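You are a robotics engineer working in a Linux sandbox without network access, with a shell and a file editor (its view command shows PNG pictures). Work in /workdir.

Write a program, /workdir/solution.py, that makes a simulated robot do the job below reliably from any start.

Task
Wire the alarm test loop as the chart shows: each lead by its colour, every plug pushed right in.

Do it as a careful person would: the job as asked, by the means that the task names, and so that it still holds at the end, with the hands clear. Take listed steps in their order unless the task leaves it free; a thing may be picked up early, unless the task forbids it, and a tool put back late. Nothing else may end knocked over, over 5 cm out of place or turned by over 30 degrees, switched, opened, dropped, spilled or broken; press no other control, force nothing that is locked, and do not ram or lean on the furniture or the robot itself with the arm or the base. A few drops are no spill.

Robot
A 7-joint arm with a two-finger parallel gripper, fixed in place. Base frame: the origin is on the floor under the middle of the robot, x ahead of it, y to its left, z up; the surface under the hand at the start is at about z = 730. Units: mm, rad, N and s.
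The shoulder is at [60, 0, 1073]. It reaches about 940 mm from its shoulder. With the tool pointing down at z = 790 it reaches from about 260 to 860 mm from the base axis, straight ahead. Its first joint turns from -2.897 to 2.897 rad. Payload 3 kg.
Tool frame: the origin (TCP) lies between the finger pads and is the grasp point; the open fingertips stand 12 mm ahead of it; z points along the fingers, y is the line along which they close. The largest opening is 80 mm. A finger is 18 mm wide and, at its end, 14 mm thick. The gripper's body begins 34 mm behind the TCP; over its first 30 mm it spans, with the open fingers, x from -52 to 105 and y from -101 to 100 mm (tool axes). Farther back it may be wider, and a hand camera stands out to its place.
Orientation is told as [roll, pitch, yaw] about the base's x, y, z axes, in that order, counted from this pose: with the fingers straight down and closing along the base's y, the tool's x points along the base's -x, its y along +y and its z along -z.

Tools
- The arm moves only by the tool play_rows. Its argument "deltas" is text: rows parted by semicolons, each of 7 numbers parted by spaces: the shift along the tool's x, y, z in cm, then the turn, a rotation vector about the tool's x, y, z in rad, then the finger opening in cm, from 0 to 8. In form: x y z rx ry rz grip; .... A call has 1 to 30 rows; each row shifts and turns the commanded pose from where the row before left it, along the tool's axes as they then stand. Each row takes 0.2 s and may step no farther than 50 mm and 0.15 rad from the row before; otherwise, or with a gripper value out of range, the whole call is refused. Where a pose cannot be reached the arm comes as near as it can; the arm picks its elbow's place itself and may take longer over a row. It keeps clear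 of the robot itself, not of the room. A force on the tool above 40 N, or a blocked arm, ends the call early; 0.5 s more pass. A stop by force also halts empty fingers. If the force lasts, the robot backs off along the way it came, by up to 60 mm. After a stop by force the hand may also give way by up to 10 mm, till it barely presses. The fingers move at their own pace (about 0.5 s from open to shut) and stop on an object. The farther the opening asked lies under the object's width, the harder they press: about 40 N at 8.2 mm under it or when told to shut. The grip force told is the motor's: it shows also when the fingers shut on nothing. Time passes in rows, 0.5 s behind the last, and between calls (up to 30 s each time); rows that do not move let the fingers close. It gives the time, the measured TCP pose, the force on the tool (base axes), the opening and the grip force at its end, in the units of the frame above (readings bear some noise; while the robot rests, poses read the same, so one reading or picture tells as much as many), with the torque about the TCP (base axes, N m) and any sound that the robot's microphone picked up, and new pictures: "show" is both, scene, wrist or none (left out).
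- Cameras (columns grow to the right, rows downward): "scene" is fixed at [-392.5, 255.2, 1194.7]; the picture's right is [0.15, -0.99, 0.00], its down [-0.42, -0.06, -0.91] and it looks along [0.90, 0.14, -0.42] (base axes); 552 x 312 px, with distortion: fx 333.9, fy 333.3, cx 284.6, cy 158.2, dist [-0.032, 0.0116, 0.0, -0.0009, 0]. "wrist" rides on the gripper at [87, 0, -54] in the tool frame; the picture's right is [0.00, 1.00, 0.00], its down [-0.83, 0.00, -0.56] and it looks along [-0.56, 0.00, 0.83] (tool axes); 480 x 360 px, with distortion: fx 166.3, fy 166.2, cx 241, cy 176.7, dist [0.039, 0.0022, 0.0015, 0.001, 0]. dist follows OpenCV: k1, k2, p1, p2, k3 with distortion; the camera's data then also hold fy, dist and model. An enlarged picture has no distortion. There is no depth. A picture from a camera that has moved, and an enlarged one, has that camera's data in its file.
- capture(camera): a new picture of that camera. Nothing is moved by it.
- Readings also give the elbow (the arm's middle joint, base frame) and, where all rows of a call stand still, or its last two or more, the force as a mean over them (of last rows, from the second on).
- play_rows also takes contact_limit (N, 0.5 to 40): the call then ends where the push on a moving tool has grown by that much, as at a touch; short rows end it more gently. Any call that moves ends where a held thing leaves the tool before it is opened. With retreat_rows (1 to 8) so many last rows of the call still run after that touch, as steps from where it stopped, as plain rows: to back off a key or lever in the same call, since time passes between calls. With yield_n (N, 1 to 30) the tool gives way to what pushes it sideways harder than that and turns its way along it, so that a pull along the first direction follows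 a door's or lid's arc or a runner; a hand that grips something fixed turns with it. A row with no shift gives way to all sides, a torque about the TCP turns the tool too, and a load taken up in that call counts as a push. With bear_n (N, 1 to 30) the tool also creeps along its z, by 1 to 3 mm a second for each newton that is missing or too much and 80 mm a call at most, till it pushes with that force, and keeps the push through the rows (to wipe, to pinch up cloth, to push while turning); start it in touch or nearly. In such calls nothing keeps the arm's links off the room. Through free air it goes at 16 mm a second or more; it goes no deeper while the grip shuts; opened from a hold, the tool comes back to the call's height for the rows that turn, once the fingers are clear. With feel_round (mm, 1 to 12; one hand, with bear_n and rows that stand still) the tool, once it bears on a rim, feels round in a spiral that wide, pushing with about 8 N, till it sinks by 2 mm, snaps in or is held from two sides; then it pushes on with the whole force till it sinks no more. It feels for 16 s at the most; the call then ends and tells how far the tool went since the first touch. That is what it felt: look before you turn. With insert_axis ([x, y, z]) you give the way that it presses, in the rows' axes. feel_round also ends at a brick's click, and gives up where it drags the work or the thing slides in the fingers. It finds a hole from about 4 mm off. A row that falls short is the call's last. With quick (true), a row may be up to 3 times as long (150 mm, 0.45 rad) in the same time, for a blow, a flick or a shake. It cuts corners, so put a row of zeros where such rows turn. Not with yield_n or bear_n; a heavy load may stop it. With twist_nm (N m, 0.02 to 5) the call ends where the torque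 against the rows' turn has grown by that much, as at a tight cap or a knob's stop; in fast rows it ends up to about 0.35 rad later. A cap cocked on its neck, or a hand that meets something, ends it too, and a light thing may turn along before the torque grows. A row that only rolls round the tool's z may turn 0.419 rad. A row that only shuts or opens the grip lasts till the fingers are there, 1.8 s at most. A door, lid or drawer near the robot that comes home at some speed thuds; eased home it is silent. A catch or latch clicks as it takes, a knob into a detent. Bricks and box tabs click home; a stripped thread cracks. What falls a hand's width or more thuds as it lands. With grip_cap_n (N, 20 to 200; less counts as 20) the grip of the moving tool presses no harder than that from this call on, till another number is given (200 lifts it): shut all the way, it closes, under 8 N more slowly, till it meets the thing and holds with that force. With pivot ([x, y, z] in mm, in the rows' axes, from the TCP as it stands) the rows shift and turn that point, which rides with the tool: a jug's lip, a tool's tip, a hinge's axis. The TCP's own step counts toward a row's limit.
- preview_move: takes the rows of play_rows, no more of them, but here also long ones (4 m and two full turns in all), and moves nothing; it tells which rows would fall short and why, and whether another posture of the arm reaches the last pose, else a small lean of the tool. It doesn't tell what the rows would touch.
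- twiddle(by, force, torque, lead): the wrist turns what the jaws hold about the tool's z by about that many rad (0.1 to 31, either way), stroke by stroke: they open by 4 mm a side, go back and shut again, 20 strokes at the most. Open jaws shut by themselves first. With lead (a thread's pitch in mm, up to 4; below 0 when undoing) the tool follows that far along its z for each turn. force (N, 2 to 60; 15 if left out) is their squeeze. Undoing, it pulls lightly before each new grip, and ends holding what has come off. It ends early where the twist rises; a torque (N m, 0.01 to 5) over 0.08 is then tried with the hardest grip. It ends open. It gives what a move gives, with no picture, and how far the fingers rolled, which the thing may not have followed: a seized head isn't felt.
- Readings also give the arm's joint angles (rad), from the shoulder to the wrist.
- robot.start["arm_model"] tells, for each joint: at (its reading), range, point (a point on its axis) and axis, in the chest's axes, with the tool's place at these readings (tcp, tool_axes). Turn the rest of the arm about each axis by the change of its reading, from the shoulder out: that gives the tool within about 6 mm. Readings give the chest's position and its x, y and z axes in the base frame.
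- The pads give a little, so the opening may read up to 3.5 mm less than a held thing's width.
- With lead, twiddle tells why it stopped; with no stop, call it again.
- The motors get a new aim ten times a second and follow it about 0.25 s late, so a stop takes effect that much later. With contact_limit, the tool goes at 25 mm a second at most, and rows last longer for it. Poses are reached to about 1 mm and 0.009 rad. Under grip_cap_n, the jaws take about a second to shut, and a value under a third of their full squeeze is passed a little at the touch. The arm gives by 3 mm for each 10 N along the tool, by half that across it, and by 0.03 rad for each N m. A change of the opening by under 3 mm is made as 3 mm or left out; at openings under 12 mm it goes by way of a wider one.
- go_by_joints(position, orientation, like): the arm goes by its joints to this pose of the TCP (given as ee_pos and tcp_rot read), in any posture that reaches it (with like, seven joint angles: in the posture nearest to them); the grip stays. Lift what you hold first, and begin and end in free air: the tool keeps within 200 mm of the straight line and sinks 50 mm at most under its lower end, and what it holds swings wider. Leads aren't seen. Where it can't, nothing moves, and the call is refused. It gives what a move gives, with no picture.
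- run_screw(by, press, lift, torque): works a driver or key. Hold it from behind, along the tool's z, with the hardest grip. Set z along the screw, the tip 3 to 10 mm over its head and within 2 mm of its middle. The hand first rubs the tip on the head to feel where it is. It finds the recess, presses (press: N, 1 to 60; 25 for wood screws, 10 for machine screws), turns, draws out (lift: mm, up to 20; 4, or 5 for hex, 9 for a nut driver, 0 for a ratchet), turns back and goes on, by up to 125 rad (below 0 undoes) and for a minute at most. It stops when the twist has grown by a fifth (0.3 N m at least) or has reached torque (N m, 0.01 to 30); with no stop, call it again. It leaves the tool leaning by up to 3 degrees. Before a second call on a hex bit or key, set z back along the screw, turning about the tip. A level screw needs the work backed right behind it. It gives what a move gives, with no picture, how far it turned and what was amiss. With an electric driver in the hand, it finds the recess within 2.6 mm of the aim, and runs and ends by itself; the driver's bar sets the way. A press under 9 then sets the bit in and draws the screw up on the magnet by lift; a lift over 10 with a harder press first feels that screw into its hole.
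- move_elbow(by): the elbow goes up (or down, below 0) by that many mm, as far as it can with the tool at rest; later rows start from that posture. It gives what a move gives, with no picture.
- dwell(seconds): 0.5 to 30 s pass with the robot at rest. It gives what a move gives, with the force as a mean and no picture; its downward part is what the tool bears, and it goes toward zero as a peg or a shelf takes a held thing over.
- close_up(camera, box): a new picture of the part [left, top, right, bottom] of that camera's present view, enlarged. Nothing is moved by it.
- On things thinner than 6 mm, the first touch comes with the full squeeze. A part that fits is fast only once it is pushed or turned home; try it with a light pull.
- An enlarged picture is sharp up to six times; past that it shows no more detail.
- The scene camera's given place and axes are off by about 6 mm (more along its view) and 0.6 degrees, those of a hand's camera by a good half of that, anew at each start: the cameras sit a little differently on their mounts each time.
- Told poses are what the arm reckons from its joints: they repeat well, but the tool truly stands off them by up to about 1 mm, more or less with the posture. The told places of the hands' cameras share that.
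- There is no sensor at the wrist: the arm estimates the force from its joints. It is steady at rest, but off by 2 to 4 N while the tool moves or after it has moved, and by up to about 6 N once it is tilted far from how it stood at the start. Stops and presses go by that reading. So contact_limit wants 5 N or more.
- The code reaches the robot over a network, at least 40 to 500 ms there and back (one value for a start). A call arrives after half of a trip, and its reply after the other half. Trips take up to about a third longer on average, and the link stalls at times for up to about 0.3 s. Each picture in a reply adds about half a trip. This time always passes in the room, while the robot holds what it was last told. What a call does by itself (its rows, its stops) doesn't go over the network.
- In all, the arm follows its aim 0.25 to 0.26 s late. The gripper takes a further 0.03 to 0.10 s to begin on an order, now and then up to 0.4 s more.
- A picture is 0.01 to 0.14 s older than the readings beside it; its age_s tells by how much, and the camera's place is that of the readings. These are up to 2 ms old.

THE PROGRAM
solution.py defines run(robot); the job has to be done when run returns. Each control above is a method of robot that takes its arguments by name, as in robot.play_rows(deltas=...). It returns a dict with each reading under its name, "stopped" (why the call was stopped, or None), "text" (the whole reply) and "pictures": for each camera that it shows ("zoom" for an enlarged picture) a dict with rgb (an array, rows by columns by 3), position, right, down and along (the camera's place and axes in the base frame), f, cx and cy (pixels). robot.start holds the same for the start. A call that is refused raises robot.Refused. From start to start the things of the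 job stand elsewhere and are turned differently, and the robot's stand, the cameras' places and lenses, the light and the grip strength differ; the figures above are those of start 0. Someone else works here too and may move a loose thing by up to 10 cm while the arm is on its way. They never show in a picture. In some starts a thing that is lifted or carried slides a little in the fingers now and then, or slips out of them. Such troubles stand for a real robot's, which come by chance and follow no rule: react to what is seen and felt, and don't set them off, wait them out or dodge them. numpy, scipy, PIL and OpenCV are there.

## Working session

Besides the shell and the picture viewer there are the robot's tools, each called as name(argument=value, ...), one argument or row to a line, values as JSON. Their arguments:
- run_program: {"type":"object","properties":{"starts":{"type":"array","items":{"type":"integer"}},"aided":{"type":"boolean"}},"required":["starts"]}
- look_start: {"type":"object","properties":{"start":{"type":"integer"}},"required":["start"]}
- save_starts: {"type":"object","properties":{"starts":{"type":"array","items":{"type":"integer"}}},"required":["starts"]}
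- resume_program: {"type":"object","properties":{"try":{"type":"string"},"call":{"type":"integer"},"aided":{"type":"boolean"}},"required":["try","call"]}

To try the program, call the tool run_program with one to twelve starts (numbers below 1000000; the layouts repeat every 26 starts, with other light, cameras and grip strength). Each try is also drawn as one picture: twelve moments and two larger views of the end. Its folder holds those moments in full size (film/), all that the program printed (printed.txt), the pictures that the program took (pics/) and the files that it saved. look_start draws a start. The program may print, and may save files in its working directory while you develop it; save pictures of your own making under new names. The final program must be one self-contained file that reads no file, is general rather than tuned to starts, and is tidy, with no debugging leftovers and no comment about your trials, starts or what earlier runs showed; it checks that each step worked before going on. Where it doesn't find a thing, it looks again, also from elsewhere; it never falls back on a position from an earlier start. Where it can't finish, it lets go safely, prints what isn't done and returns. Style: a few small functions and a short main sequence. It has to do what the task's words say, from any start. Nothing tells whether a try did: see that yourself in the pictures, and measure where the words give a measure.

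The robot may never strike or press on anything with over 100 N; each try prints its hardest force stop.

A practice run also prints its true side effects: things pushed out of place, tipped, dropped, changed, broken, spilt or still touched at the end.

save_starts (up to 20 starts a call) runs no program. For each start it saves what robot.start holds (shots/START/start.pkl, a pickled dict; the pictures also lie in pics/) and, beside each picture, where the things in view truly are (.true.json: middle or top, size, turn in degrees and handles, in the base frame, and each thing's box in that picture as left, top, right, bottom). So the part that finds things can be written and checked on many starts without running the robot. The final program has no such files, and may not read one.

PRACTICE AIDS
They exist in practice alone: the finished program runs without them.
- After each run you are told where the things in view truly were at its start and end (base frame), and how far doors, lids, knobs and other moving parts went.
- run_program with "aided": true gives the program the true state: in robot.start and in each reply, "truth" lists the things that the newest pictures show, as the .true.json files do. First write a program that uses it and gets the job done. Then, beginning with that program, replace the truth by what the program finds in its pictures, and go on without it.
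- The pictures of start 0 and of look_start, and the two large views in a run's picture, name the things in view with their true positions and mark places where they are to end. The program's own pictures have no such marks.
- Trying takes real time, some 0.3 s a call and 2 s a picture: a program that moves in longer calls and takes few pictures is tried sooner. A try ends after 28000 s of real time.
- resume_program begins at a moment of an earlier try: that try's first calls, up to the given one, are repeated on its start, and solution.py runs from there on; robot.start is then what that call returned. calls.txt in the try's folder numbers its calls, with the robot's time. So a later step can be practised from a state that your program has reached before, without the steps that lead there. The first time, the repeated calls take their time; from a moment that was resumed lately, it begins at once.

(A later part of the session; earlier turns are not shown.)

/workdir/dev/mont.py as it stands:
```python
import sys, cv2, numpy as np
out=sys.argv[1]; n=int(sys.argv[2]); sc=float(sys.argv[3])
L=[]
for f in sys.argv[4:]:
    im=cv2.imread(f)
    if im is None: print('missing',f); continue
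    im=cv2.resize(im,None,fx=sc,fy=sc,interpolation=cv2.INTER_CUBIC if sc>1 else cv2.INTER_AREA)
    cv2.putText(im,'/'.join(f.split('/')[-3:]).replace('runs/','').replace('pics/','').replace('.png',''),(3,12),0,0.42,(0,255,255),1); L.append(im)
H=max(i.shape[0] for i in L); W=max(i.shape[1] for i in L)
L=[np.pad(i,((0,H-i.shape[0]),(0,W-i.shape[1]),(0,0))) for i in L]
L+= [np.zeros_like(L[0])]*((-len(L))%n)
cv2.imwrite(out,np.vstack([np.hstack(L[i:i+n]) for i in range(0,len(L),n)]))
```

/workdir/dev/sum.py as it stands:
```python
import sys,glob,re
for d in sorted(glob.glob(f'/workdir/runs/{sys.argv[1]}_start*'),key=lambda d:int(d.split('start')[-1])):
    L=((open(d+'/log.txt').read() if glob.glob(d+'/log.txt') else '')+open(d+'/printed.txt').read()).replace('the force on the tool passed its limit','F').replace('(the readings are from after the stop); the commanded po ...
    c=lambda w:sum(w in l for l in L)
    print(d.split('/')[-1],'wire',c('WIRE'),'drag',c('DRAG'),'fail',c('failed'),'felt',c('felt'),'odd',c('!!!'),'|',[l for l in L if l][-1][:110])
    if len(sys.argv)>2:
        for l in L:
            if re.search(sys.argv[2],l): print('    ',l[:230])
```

View /workdir/dev/m.png

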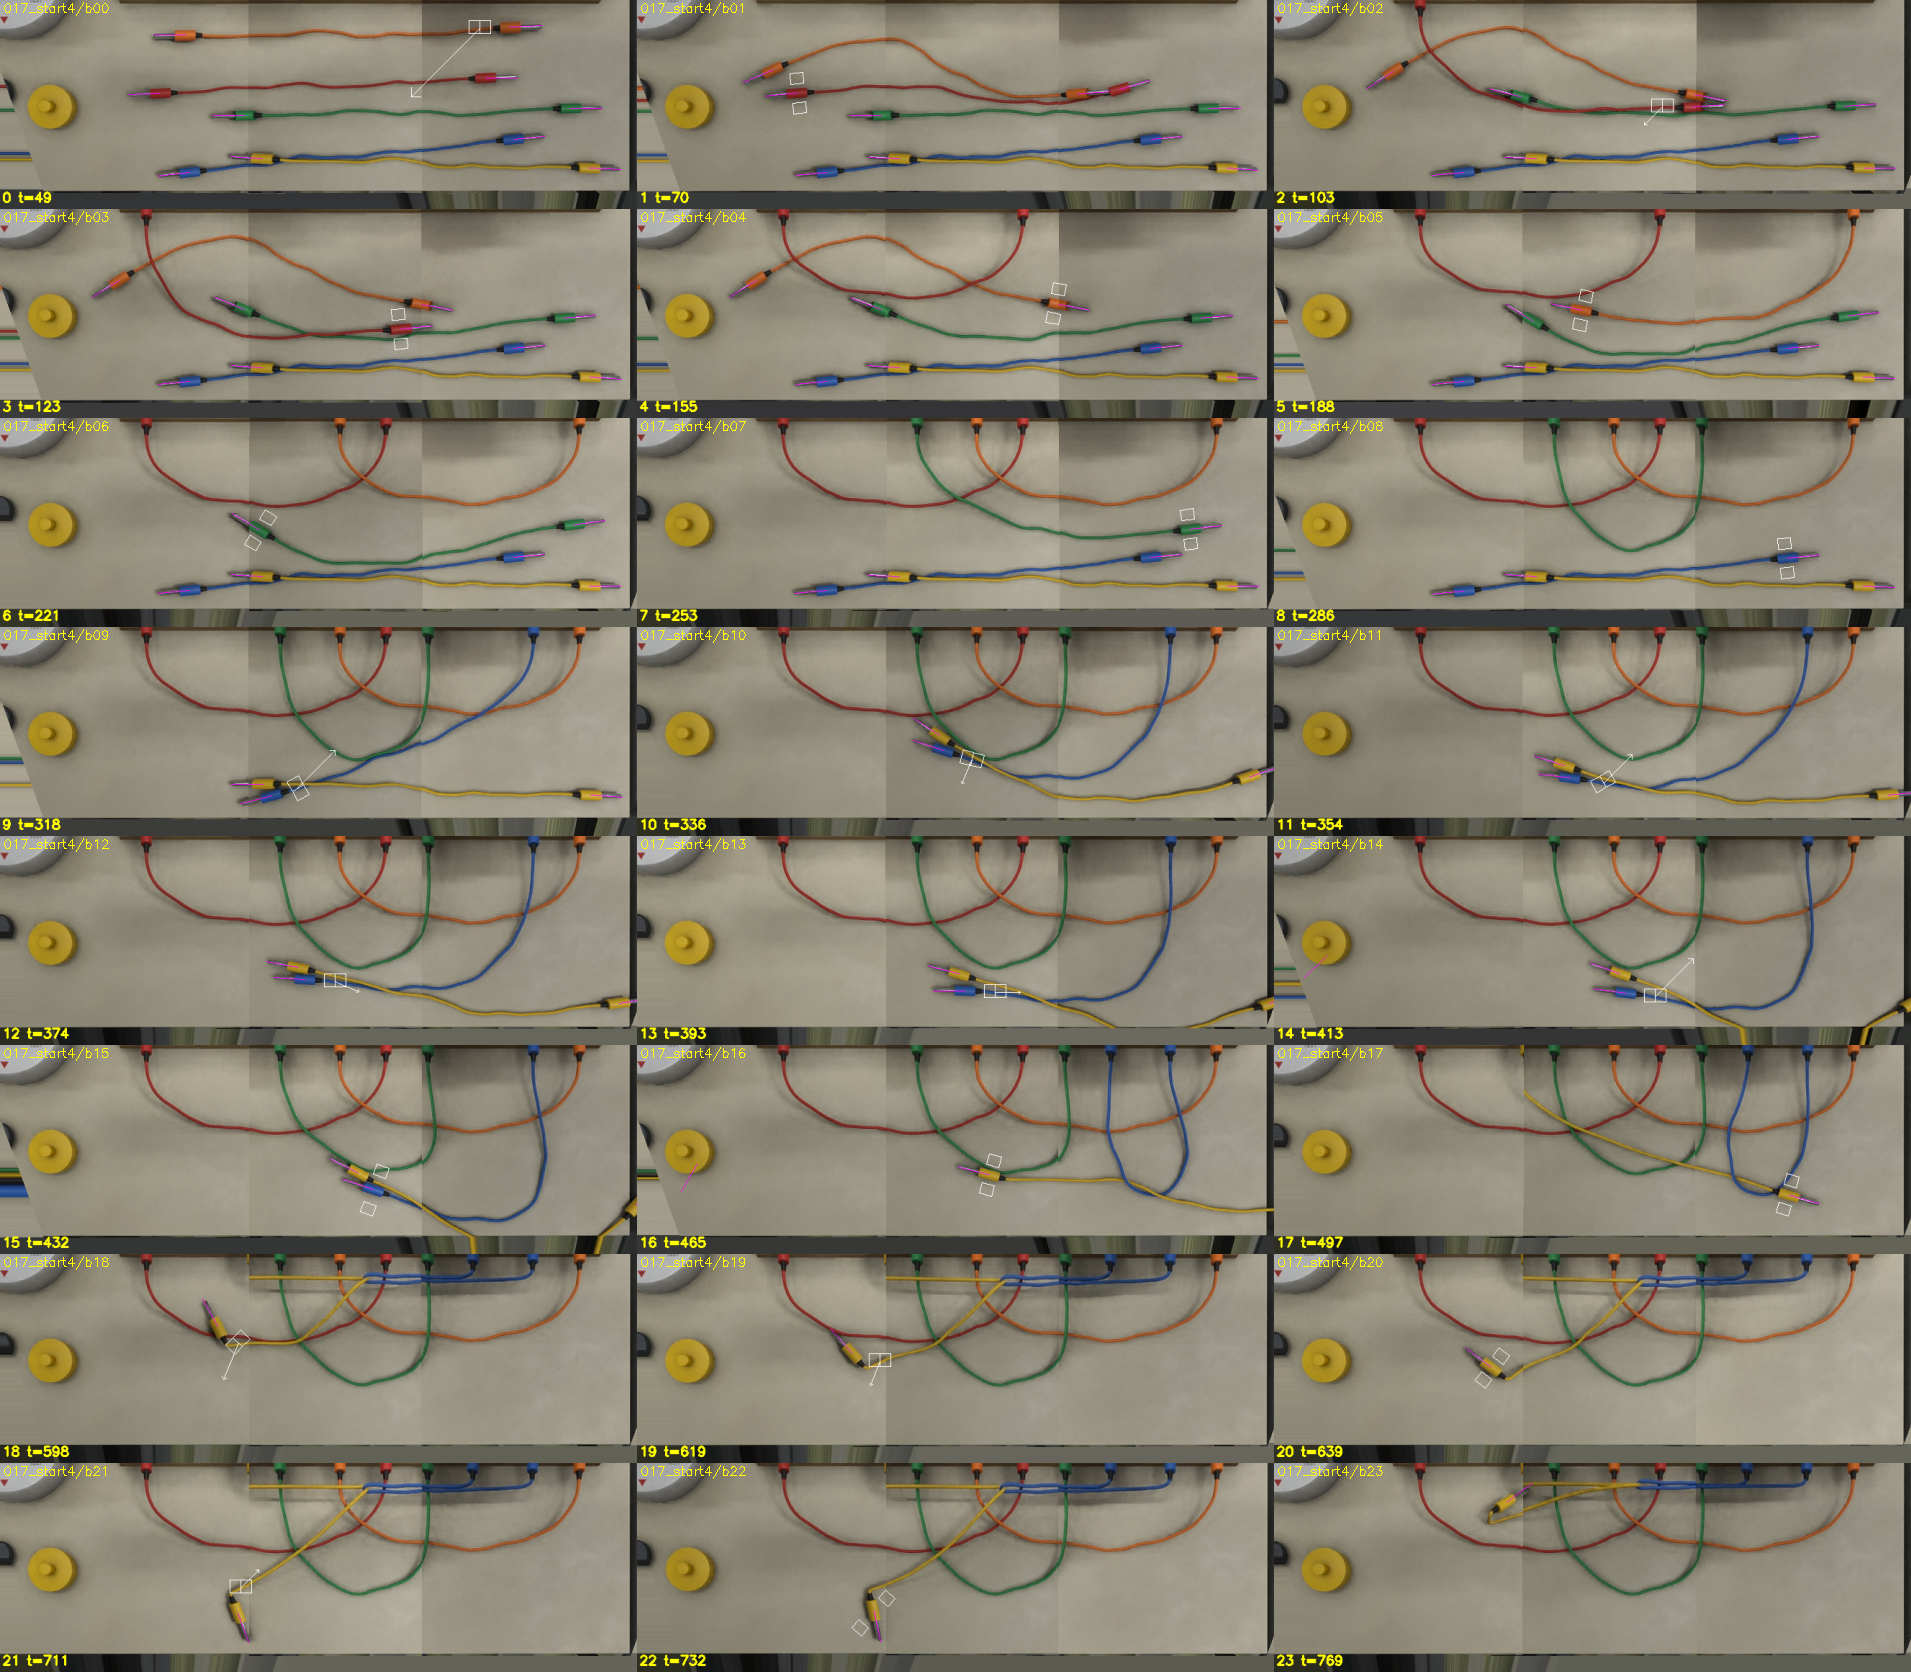

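```bash
cd /workdir && python3 dev/mont.py dev/m.png 3 0.72 runs/017_start3/b0*.png runs/017_start3/b1[0-7].png; python3 dev/sum.py 017 '.' | awk '/start3/,/start4/' | awk '$1>=359 && $1<=645' | cut -c1-130
```

```text
     359 WIRE blue 8 [105.1 -135.6 7.0] -25.45 [100.8 -133.5 18.5] [-25.4 15.0 0.0] 26
     366 again [3.1 -1.0 -0.0] 0.85
     369 down [-0.0 -0.0 0.6] [-1.1 -0.1 1.3]
     370 gap 13.60
     376 in hand [9.8 0.1 6.2] -24.81 was [-1.5 0.0 12.9] 15.00 0.87
     376 socket None
     378 !!! {'out of reach, approached as far as the arm can': 'row 4 (row 4: the arm is stretched; short by 11.0 mm and 0.14 rad
     379 !!! {'out of reach, approached as far as the arm can': 'row 2 (row 2: the arm is stretched; short by 3.0 mm and 0.017 rad
     379 entered -26.20 [-0.5 -1.2 0.1]
     380 !!! {'out of reach, approached as far as the arm can': 'row 2 (row 2: the arm is stretched; short by 3.0 mm and 0.035 rad
     393 !!! {'out of reach, approached as far as the arm can': 'row 1, 2 (row 1: the arm is stretched; short by 0.0 mm and 0.0 ra
     393 felt -24.64 [-1.4 -0.9 -0.1] None None
     394 !!! {'out of reach, approached as far as the arm can': 'row 2 (row 2: the arm is stretched; short by 3.0 mm and 0.087 rad
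     394 failed None
     410 DRAG blue [260.5 -124.4 7.0] 47.01 [224.1 -151.5 13.9] [90.0 6.0] [24.7 -24.7 0.0]
     419 pressing 3.23 [-2.2 -1.5 3.6]
     429 WIRE blue 8 [286.2 -149.9 7.0] 42.05 [282.6 -153.1 15.1] [42.0 15.0 0.0] 26
     436 again [-0.3 -0.5 0.0] 1.00
     439 down [0.2 -0.1 0.3] [-0.6 -1.3 0.9]
     440 gap 12.80
     444 in hand [8.8 0.7 8.5] -6.43 was [-2.4 0.0 9.5] 15.00 0.87
     444 socket [-0.8 0.0 0.2]
     446 !!! {'out of reach, approached as far as the arm can': 'row 5 (row 5: the arm is stretched; short by 7.0 mm and 0.052 rad
     448 !!! {'out of reach, approached as far as the arm can': 'row 3 (row 3: the arm is stretched; short by 4.0 mm and 0.0 rad)'
     448 entered -10.02 [-0.4 -2.0 0.1]
     462 !!! {'out of reach, approached as far as the arm can': 'row 1, 2 (row 1: the arm is stretched; short by 0.0 mm and 0.0 ra
     462 felt -7.70 [-0.4 -1.2 -0.0] None None
     464 in hand [13.9 0.9 8.8] -31.81 was [8.8 0.7 8.5] -6.43 0.78
     464 socket None
     465 !!! {'out of reach, approached as far as the arm can': 'row 1 (row 1: the arm is stretched; short by 6.0 mm and 0.052 rad
     466 !!! {'out of reach, approached as far as the arm can': 'row 2 (row 2: the arm is stretched; short by 3.0 mm and 0.017 rad
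     466 entered -40.21 [-1.5 0.2 0.7]
     468 !!! {'out of reach, approached as far as the arm can': 'row 1 (row 1: the arm is stretched; short by 3.0 mm and 0.017 rad
     480 !!! {'out of reach, approached as far as the arm can': 'row 1, 2 (row 1: the arm is stretched; short by 0.0 mm and 0.0 ra
     480 felt -39.31 [-1.2 0.2 0.5] None None
     481 !!! {'out of reach, approached as far as the arm can': 'row 2 (row 2: the arm is stretched; short by 3.0 mm and 0.105 rad
     481 failed None
     497 DRAG blue [244.0 -122.5 7.0] 89.53 [232.8 -165.6 13.9] [90.0 6.0] [38.9 -38.9 0.0]
     506 pressing 3.53 [-0.1 0.0 4.8]
     517 WIRE blue 8 [298.7 -165.4 7.0] 66.92 [296.8 -169.8 15.1] [66.9 15.0 0.0] 26
     525 again [-0.0 -0.5 -0.0] 1.00
     528 down [-0.2 -0.2 0.1] [-1.1 -1.0 1.5]
     529 gap 12.90
     533 in hand [-2.0 0.5 8.5] 15.20 was [-2.5 0.0 9.4] 15.00 0.99
     533 socket [-0.8 0.0 0.6]
     537 entered 7.55 [2.0 -1.8 0.0]
     540 push 6 -0.05 [-3.1 -16.1 2.0] snap None
     551 WIRE blue 7 [-107.7 -148.0 7.0] -145.42 [-104.5 -145.8 18.0] [-145.4 10.0 0.0] 26
     559 again [1.9 -0.3 0.0] 0.99
     562 down [0.0 -0.4 0.0] [-0.2 -0.4 1.4]
     564 gap 12.80
     570 in hand [6.2 0.5 8.9] 2.20 was [-2.0 0.0 11.5] 10.00 0.91
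     570 socket [-0.5 0.0 0.5]
     574 entered -2.32 [-5.2 -22.5 4.5]
     593 felt 1.46 [-1.8 -8.7 1.9] None None
     595 in hand [19.3 0.6 8.5] -8.56 was [6.2 0.5 8.9] 2.20 0.87
     595 socket None
     597 !!! {'stopped': 'stopped in row 5: F at 40 N '} [622.2 486.5 768.1] [-1.1 -3.6 1.9]
     600 !!! {'stopped': 'stopped in row 10: F at 45 N '} [624.2 486.7 765.6] [-2.5 -3.6 1.4]
     600 entered -8.68 [-2.5 -3.6 1.4]
     618 felt -8.55 [-2.5 -8.7 2.4] None None
     620 in hand [21.8 0.6 7.4] -8.93 was [19.3 0.6 8.5] -8.56 0.80
     620 socket None
     623 !!! {'stopped': 'stopped in row 4: F at 41 N '} [624.7 486.3 763.3] [-2.6 -4.0 2.2]
     623 entered -11.48 [-2.6 -4.0 2.2]
     625 !!! {'stopped': 'stopped in row 4: F at 40 N '} [623.9 486.5 763.2] [-1.8 -1.3 1.5]
     642 felt -10.89 [-1.3 -8.5 2.3] None None
     644 failed None
```

View /workdir/dev/m.png

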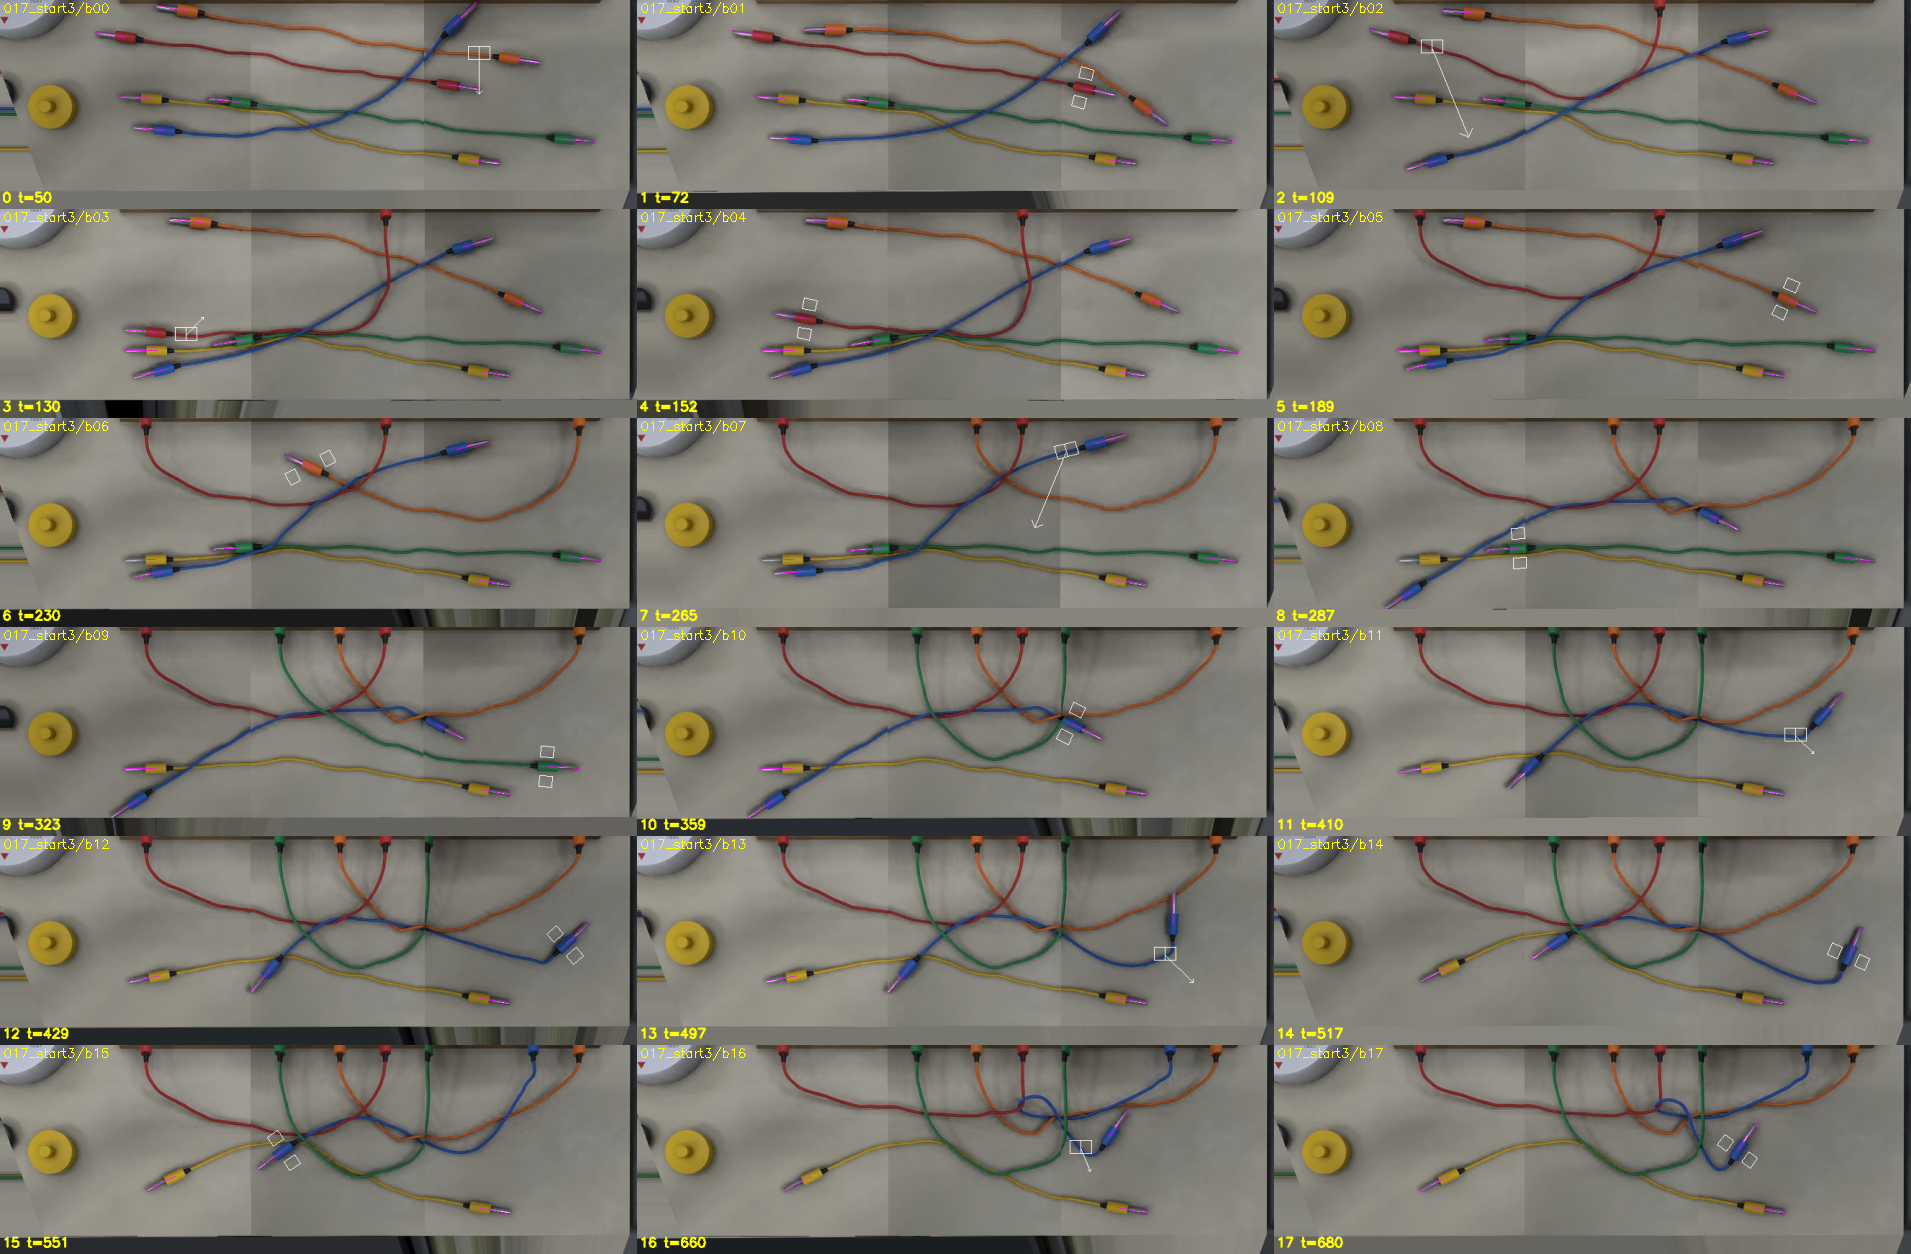

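```bash
cd /workdir && wc -l src/*.py && cat src/a_arm.py src/b_row.py
```

```text
  167 src/a_arm.py
   94 src/b_row.py
  160 src/c_sight.py
  142 src/d_plan.py
  301 src/e_job.py
   27 src/z_debug.py
  891 total
"""Wire the alarm test loop: read the chart, then push each lead's plugs into their sockets."""
from collections import Counter, namedtuple
from itertools import product

import cv2
import numpy as np
from scipy import ndimage, optimize
from scipy.spatial.transform import Rotation

DEG = np.pi / 180
UP = np.array([0.0, 0.0, 1.0])
TOOL_DOWN = np.diag([-1.0, 1.0, -1.0])
SHOULDER = (60.0, 0.0, 0.0)


# ---------------------------------------------------------------- geometry

def turn(axis, angle):
    return Rotation.from_euler(axis, angle).as_matrix()


def heading(yaw):
    return np.array([np.cos(yaw), np.sin(yaw), 0.0])


def wrap(angle):
    return (angle + np.pi) % (2 * np.pi) - np.pi


def tool(yaw, lean=0.0, roll=0.0):
    """Tool axes: the camera faces yaw, the fingers lean that way, and all rolls about that line."""
    return turn('z', yaw) @ turn('x', roll) @ TOOL_DOWN @ turn('y', -lean)


def grid(xs, ys):
    """Points (x, y, 0), rows along ys and columns along xs."""
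    x, y = np.meshgrid(xs, ys)
    return np.stack([x, y, np.zeros_like(x)], -1).astype(float)


class View:
    """A picture of the hand camera, its told pose set right by a small shift and turn."""

    def __init__(self, picture, fix):
        self.picture = picture
        self.rgb = picture['rgb']
        axes = np.array([picture[k] for k in ('right', 'down', 'along')]).T
        self.eye = picture['position'] + axes @ fix[:3]
        self.axes = axes @ Rotation.from_rotvec(fix[3:]).as_matrix()

    def project(self, points):
        p, local = self.picture, (np.asarray(points) - self.eye) @ self.axes
        depth = np.maximum(local[..., 2], 1e-3)
        x, y = np.clip(local[..., 0] / depth, -9, 9), np.clip(local[..., 1] / depth, -9, 9)
        k1, k2, p1, p2, k3 = p.get('dist', np.zeros(5))
        r = x * x + y * y
        gain = 1 + r * (k1 + r * (k2 + r * k3))
        u = x * gain + 2 * p1 * x * y + p2 * (r + 2 * x * x)
        v = y * gain + 2 * p2 * x * y + p1 * (r + 2 * y * y)
        return np.stack([p['cx'] + p['f'] * u, p['cy'] + p.get('fy', p['f']) * v], -1)

    def sees(self, points, margin=0):
        uv = self.project(points)
        return ((uv >= margin) & (uv <= np.array(self.rgb.shape[1::-1]) - 1 - margin)).all(-1)

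    def sample(self, points, image=None):
        """The picture, or a map of its size, at a two-dimensional array of points."""
        uv = self.project(points).astype(np.float32)
        return cv2.remap(self.rgb if image is None else image, uv[..., 0], uv[..., 1],
                         cv2.INTER_LINEAR, borderMode=cv2.BORDER_REPLICATE)


# ---------------------------------------------------------------- the arm

class Arm:
    """Straight moves to poses in the base frame, the jaws, and the hand camera."""

    def __init__(self, robot):
        self.robot = robot
        self.fix = np.zeros(6)
        self.opening = 80.0
        self.note(robot.start)
        self.aim = self.pos, self.rot
        self.shoulder = np.add(robot.start['chest position'], SHOULDER)
        lens = self.look().picture
        self.lens = dict(lens, position=self.rot.T @ (lens['position'] - self.pos),
                         **{k: self.rot.T @ lens[k] for k in ('right', 'down', 'along')})

    def note(self, reply):
        self.reply = reply
        self.pos = np.array(reply['ee_pos'], float)
        self.rot = turn('xyz', reply['tcp_rot']) @ TOOL_DOWN
        self.gap = reply['finger_gap']
        self.force = np.array(reply.get('mean force', reply['wrist_force']), float)

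    def rows(self, poses, step, swing=0.14):
        """Rows from the commanded pose through the poses, each with the pose that it ends at."""
        (pos, rot), rows = self.aim, []
        for goal, axes in poses:
            spin = Rotation.from_matrix(rot.T @ axes).as_rotvec()
            count = int(np.ceil(max(np.linalg.norm(goal - pos) / step, np.linalg.norm(spin) / swing, 1)))
            shift = (goal - pos) / count
            for _ in range(count):
                numbers = np.r_[rot.T @ shift / 10, spin / count, self.opening / 10]
                pos, rot = pos + shift, rot @ Rotation.from_rotvec(spin / count).as_matrix()
                rows.append((' '.join('%.5f' % n for n in numbers), (pos, rot)))
        return rows

    def move(self, *poses, step=40, **options):
        """Go through the poses; False if the call was stopped or fell short."""
        rows = self.rows(poses, step)
        for first in range(0, len(rows), 30):
            part = rows[first:first + 30]
            self.note(self.robot.play_rows(deltas=';'.join(text for text, _ in part), **options))
            self.aim = part[-1][1]
            if self.reply['stopped'] or any(key.startswith('out of reach') for key in self.reply):
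                self.aim = self.pos, self.rot
                return False
        return True

    def swing_to(self, pos, rot):
        """Go by the joints, to the posture with the elbow up and the wrist unflipped."""
        ray = pos - self.shoulder
        azimuth, yaw = np.arctan2(ray[1], ray[0]), np.arctan2(-rot[0, 1], rot[1, 1])
        like = [azimuth, 0.4, 0.0, 2.1, 0.0, 0.9, azimuth - self.unwound(pos, yaw)]
        angles = Rotation.from_matrix(rot @ TOOL_DOWN).as_euler('xyz')
        try:
            self.note(self.robot.go_by_joints(position=pos.tolist(), orientation=angles.tolist(), like=like))
        except self.robot.Refused:
            return False
        arrived = not self.reply['stopped'] and np.linalg.norm(self.pos - pos) < 5
        self.aim = (pos, rot) if arrived else (self.pos, self.rot)
        return arrived

    def unwound(self, pos, yaw):
        """The yaw, counted from the middle of the last joint's range there without crossing its ends."""
        middle = np.arctan2(*(pos - self.shoulder)[1::-1]) + 45 * DEG
        return middle + wrap(yaw - middle)

    def within_reach(self, pos, rot):
        """Whether the pose leaves the elbow a little bent and the last joint short of its ends."""
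        ray = pos - 207 * rot[:, 2] - self.shoulder
        along = ray @ rot[:, 2]
        spin = wrap(np.arctan2(-rot[0, 1], rot[1, 1]) - np.arctan2(ray[1], ray[0]) - 45 * DEG)
        return np.hypot(along, np.sqrt(ray @ ray - along ** 2) - 88) < 708 and abs(spin) < 150 * DEG

    def jaws(self, opening):
        self.opening = opening
        self.move(self.aim, self.aim)

    def reaches(self, *poses):
        rows = self.rows(poses, 300, 1.0)
        return 'would fall short' not in self.robot.preview_move(deltas=';'.join(t for t, _ in rows))

    def look(self, box=None):
        if box is None:
            return View(self.robot.capture(camera='wrist')['pictures']['wrist'], self.fix)
        reply = self.robot.close_up(camera='wrist', box=[int(b) for b in box])
        return View(reply['pictures']['zoom'], self.fix)

    def look_at(self, point, zoom):
        """An enlarged picture with the point as near its middle as can be."""
        full = np.array(self.lens['rgb'].shape[1::-1])
        size = np.round(full / zoom)
        middle = View(self.lens, self.fix).project(self.rot.T @ (point - self.pos))
        corner = np.clip(np.round(middle - size / 2), 0, full - size)
        return self.look([*corner, *(corner + size)])


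# ---------------------------------------------------------------- the row of sockets

DEVICE_PITCH, SOCKET_PAIR = 133.0, 58.0
SOCKET_X = np.array([(i // 2 - 2) * DEVICE_PITCH + (i % 2 - 0.5) * SOCKET_PAIR for i in range(10)])
SOCKET_HEIGHT, SOCKET_RADIUS = 31.0, 7.3
BENCH_GUESS = 730.0
FACING = np.pi / 2


class Row:
    """The devices' frame: x along the row, y into the sockets, z up from the bench top."""

    def __init__(self, x, y, z, angle):
        self.numbers = np.array([x, y, z, angle])
        self.origin, self.angle, self.axes = self.numbers[:3], angle, turn('z', angle)
        self.inward = self.axes[:, 1]
        self.sockets = self.to_base(np.c_[SOCKET_X, np.zeros(10), np.full(10, SOCKET_HEIGHT)])

    def to_base(self, points):
        return self.origin + np.asarray(points) @ self.axes.T

    def to_row(self, points):
        return (np.asarray(points) - self.origin) @ self.axes

    def pose(self, point, yaw=FACING, lean=0.0, roll=0.0):
        """A tool pose that is given in this frame."""
        return self.to_base(point), tool(self.angle + yaw, lean, roll)


def spot_row(view, yaw):
    """A rough Row from one far view: ten dark spots, spaced as the sockets are, facing the camera."""
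    level = BENCH_GUESS + SOCKET_HEIGHT
    flat = grid(np.arange(-520, 520, 2), np.arange(20, 460, 2)) @ turn('z', yaw - np.pi / 2).T
    points = flat + np.r_[view.eye[:2], level]
    light = np.log(view.sample(points).max(-1) + 8.0)
    dark = ndimage.grey_closing(ndimage.gaussian_filter(light, 1), 13) - ndimage.gaussian_filter(light, 1)
    dark = ndimage.gaussian_filter(dark, 1.5) - ndimage.gaussian_filter(dark, 6)
    peaks = (dark == ndimage.maximum_filter(dark, 9)) & (dark > 0.06) & view.sees(points)
    spots = points[peaks][np.argsort(-dark[peaks])[:200], :2]
    best, best_score = None, 7.0
    for i, j in ((0, 9), (1, 8), (0, 7), (2, 9)):
        span = spots[None] - spots[:, None]
        length = np.linalg.norm(span, axis=-1)
        fitting = (abs(length / (SOCKET_X[j] - SOCKET_X[i]) - 1) < 0.03) & (span @ heading(yaw - np.pi / 2)[:2] > length / 2)
        for a, b in zip(*np.nonzero(fitting)):
            places = spots[a] + np.outer(SOCKET_X - SOCKET_X[i], span[a, b]) / (SOCKET_X[j] - SOCKET_X[i])
            misses = np.linalg.norm(places[:, None] - spots, axis=-1).min(1)
            score = np.exp(-(misses / 6) ** 2).sum() - 20 * abs(length[a, b] / (SOCKET_X[j] - SOCKET_X[i]) - 1)
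            if score > best_score:
                best, best_score = Row(*places.mean(0), BENCH_GUESS, np.arctan2(*span[a, b][::-1])), score
    return best


def see_socket(view, row, index, reach):
    """Where on the devices' face an empty socket shows, within reach of where the row has it."""
    socket, cell = row.sockets[index], 0.4
    ray = socket - view.eye
    if not view.sees(socket, 14) or ray @ row.inward < 0.4 * np.linalg.norm(ray):
        return None
    side = np.arange(-26, 27) * cell
    pattern = np.clip(np.hypot(*np.meshgrid(side, side)) - SOCKET_RADIUS + 0.5, 0, 1).astype(np.float32)
    wide = np.arange(-26 - int(reach / cell), 27 + int(reach / cell)) * cell
    face = np.array([row.axes[:, 0], UP, row.inward])
    patch = view.sample(socket + grid(wide, wide) @ face).mean(-1).astype(np.float32)
    match = cv2.matchTemplate(patch, pattern, cv2.TM_CCOEFF_NORMED)
    if match.max() < 0.7:
        return None
    peak = np.array(ndimage.center_of_mass(np.maximum(match - match.max() + 0.05, 0)))
    return socket + (wide[26] + cell * peak[::-1]) @ face[:2]


def socket_marks(view, row, reach):
    """(socket, pixel) for each empty socket that shows."""
    places = [see_socket(view, row, index, reach) for index in range(len(SOCKET_X))]
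    return [(index, view.project(place)) for index, place in enumerate(places) if place is not None]


def fit_row(sightings, row, leeway):
    """The Row and the camera's mounting error that best explain the sockets seen, and the misfit.

    leeway is how far the bench top may lie from the given row's.
    """
    def misfit(numbers):
        sockets = Row(*numbers[:4]).sockets
        errors = [(View(picture, numbers[4:]).project(sockets[[i for i, _ in marks]]) - [m for _, m in marks])
                  * 170 / picture['f'] / 0.25 for picture, marks in sightings if marks]
        return np.r_[np.concatenate(errors).ravel(), (numbers[2] - row.origin[2]) / leeway,
                     numbers[4:7] / [3.0, 3.0, 6.0], numbers[7:] / 0.006]

    fit = optimize.least_squares(misfit, np.r_[row.numbers, np.zeros(6)], loss='soft_l1', x_scale='jac')
    return Row(*fit.x[:4]), fit.x[4:], np.median(abs(fit.fun))
```

```bash
cd /workdir && cat src/c_sight.py
```

```text
# ---------------------------------------------------------------- colours and the chart

COLOURS = ('red', 'orange', 'yellow', 'green', 'blue')
HUES = np.array([-1.0, 22.0, 47.0, 145.0, 221.0])
DIMMEST = np.array([0.35, 0.7, 0.7, 0.3, 0.35])


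def shades(rgb, white):
    """Hue, saturation and brightness, with white taken for neutral and of brightness one."""
    return np.moveaxis(cv2.cvtColor((rgb / white).astype(np.float32), cv2.COLOR_RGB2HSV), -1, 0)


def paint(rgb, white, dimmest=DIMMEST, palest=0.4):
    """For each pixel the index of the lead colour that it has, or -1."""
    hue, saturation, value = shades(rgb, white)
    off = abs((hue[..., None] - HUES + 180) % 360 - 180)
    colour = off.argmin(-1)
    return np.where((off.min(-1) < 28) & (saturation > palest) & (value > dimmest[colour]), colour, -1)


def read_chart(view, row):
    """The colour for each socket: the line across the chart's ten wire ends. None if unreadable."""
    wall = grid(np.arange(-330, 330), np.arange(90, 420))[..., [0, 2, 1]] + [0, 200, 0]
    points = row.to_base(wall)
    seen, rgb = view.sees(points), view.sample(points)
    if not seen.any():
        return None
    white = np.median(rgb[seen & (rgb.sum(-1) >= np.percentile(rgb[seen].sum(-1), 70))], axis=0)
    votes = Counter()
    for line in np.where(seen, paint(rgb, white, DIMMEST * 0.7, 0.28), -1):
        runs, count = ndimage.label(line >= 0)
        runs = [np.nonzero(runs == n + 1)[0] for n in range(count)]
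        runs = [run for run in runs if len(run) > 2]
        order = tuple(int(np.bincount(line[run]).argmax()) for run in runs)
        steps = np.diff([run.mean() for run in runs])
        if sorted(order) == sorted(2 * list(range(5))) and steps.max() < 2 * steps.min():
            votes[order] += 1
    best = votes.most_common(1)
    return best[0][0] if best and best[0][1] >= 4 else None


# ---------------------------------------------------------------- plugs and cords on the bench

RADIUS, HALF, PIN, BOOT = 7.0, 14.0, 30.0, 10.0
CELLS = grid(np.arange(-500, 385), np.arange(-290, 0))

Plug = namedtuple('Plug', 'colour at yaw')


def frame(yaw):
    """Rows: ahead, to the left, up."""
    return turn('z', yaw).T


def lookup(cells, points):
    """A map of the bench at points of the row's frame; zero outside it."""
    index = np.moveaxis(points[..., 1::-1] - CELLS[0, 0, 1::-1], -1, 0)
    return ndimage.map_coordinates(cells, index, order=1)


class Bench:
    """The bench from above, in the row's frame: where each colour lies, and the loose plugs."""

    def __init__(self, views, row, white, seated):
        points = row.to_base(CELLS + RADIUS * UP)
        far = np.array([np.where(v.sees(points), np.linalg.norm(points - v.eye, axis=-1), np.inf) for v in views])
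        rgb = np.take_along_axis(np.array([v.sample(points) for v in views]), far.argmin(0)[None, ..., None], 0)[0]
        colour = np.where(np.isfinite(far.min(0)) & (CELLS[..., 1] < -3), paint(rgb, white), -1)
        disc = cv2.getStructuringElement(cv2.MORPH_ELLIPSE, (33, 33))
        solid = cv2.morphologyEx(ndimage.binary_closing(colour >= 0).astype(np.uint8), cv2.MORPH_OPEN, disc)
        self.bulky = ndimage.binary_dilation(solid, iterations=4)
        colour[self.bulky] = -1
        self.masks = [(colour == c).astype(np.float32) for c in range(len(COLOURS))]
        self.dark = np.clip((0.6 - shades(rgb, white)[2]) * 5, 0, 1) * (colour < 0)
        self.seated, self.rgb = seated, rgb
        self.plugs = [plug for c in range(len(COLOURS))
                      for plug in self.find_plugs(c)[:2 - list(seated.values()).count(c)]]
        self.cords = (colour >= 0).astype(np.float32)
        for plug in self.plugs:
            local = abs((CELLS - plug.at) @ frame(plug.yaw).T)
            self.cords[(local[..., 0] < HALF + 5) & (local[..., 1] < RADIUS + 4) & (colour == plug.colour)] = 0

    def likeness(self, colour, at, yaw):
        """How well a barrel with its boot and cord explains the map at each of the points."""
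        def share(cells, along, across):
            return lookup(cells, at[..., None, :] + grid(along, across).reshape(-1, 3) @ frame(yaw)).mean(-1)

        own = self.masks[colour]
        return (share(own, np.arange(-13, 14, 2), np.arange(-6, 7, 2))
                - 0.3 * share(own, np.arange(-12, 13, 3), [-9, 9]) - 0.2 * share(own, [-17, 17, 20], [-5, 0, 5])
                + 0.2 * share(self.dark, [-18, -20, -22], [-1, 1]) + 0.2 * share(own, [-27, -30, -33], [0]))

    def find_plugs(self, colour):
        """The loose plugs of one colour, the clearest first."""
        full = ndimage.gaussian_filter(self.masks[colour], 5)
        near, found = grid(np.arange(-9, 10, 1.5), np.arange(-9, 10, 1.5)).reshape(-1, 3), []
        for seed in CELLS[(full == ndimage.maximum_filter(full, 15)) & (full > 0.55)]:
            yaws = np.arange(0, 360, 12) * DEG
            scores = np.array([self.likeness(colour, seed + near, yaw) for yaw in yaws])
            turned, place = np.unravel_index(scores.argmax(), scores.shape)
            start = np.r_[(seed + near[place])[:2], yaws[turned]]
            score, (x, y, yaw) = climb(lambda p: self.likeness(colour, np.r_[p[:2], 0], p[2]), start, [1, 1, 0.08])
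            found.append((score, Plug(colour, np.array([x, y, RADIUS]), wrap(yaw))))
        plugs = []
        for score, plug in sorted(found, key=lambda f: -f[0]):
            plugged = any(c == colour and abs(plug.at[0] - SOCKET_X[s]) < 25 and plug.at[1] > -20
                          for s, c in self.seated.items())
            if score > 0.8 and not plugged and all(np.linalg.norm(plug.at - p.at) > 12 for p in plugs):
                plugs.append(plug)
        return plugs

    def follow(self, colour, at, yaw, length):
        """Points 6 mm apart along a cord, from at onward, as far as it shows."""
        points, lost, swings = [], 0, np.arange(-40, 41, 5) * DEG
        soft = ndimage.gaussian_filter(self.masks[colour], 1)
        while len(points) * 6 < length and lost < 6:
            rays = np.array([at + np.outer(np.arange(3, 20, 2), heading(yaw + s)) for s in swings])
            cover = lookup(soft, rays).mean(-1) - 0.15 * abs(swings)
            yaw += swings[cover.argmax()]
            at = at + 6 * heading(yaw)
            lost = lost + 1 if lookup(self.masks[colour], at[None])[0] < 0.5 else 0
            points.append(at)
        return np.array(points[:len(points) - lost]).reshape(-1, 3)


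def climb(score, start, steps):
    """The best score near start, and where it is."""
    simplex = np.vstack([start, start + np.diag(steps)])
    best = optimize.minimize(lambda p: -score(p), start, method='Nelder-Mead',
                             options=dict(initial_simplex=simplex, xatol=0.01, fatol=1e-4, maxfev=300))
    return -best.fun, best.x


def silhouette(view, centre, axis):
    """The pixels that a barrel fills, seen from behind."""
    side = np.cross(axis, UP) / np.linalg.norm(np.cross(axis, UP))
    angles = np.arange(0, 360, 15) * DEG
    ring = np.outer(np.cos(angles), side) + np.outer(np.sin(angles), np.cross(side, axis))
    shape = np.zeros(view.rgb.shape[:2], np.uint8)
    for fill, ends in ((1, ((HALF, 6.85), (-HALF, 6.85))), (0, ((-HALF, 3.9), (-HALF - BOOT, 2.8)))):
        rims = np.vstack([centre + along * axis + radius * ring for along, radius in ends])
        cv2.fillConvexPoly(shape, cv2.convexHull(np.round(view.project(rims) * 16).astype(np.int32)), fill, shift=4)
    return shape


def fit_barrel(view, mask, pose_of, starts, steps):
    """The numbers whose barrel (centre, axis = pose_of(numbers)) best fills the mask, and how well."""
    area = float(silhouette(view, *pose_of(starts[0])).sum()) + 1
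    gain = (2 * mask - 1).astype(np.float32)

    def score(numbers):
        return cv2.sumElems(gain * silhouette(view, *pose_of(numbers)))[0] / area

    numbers = max(starts, key=score)
    for scale in (1.0, 0.4):
        _, numbers = climb(score, numbers, np.array(steps) * scale)
    shape = silhouette(view, *pose_of(numbers)) > 0
    return numbers, mask[shape].mean() if shape.any() else 0.0
```

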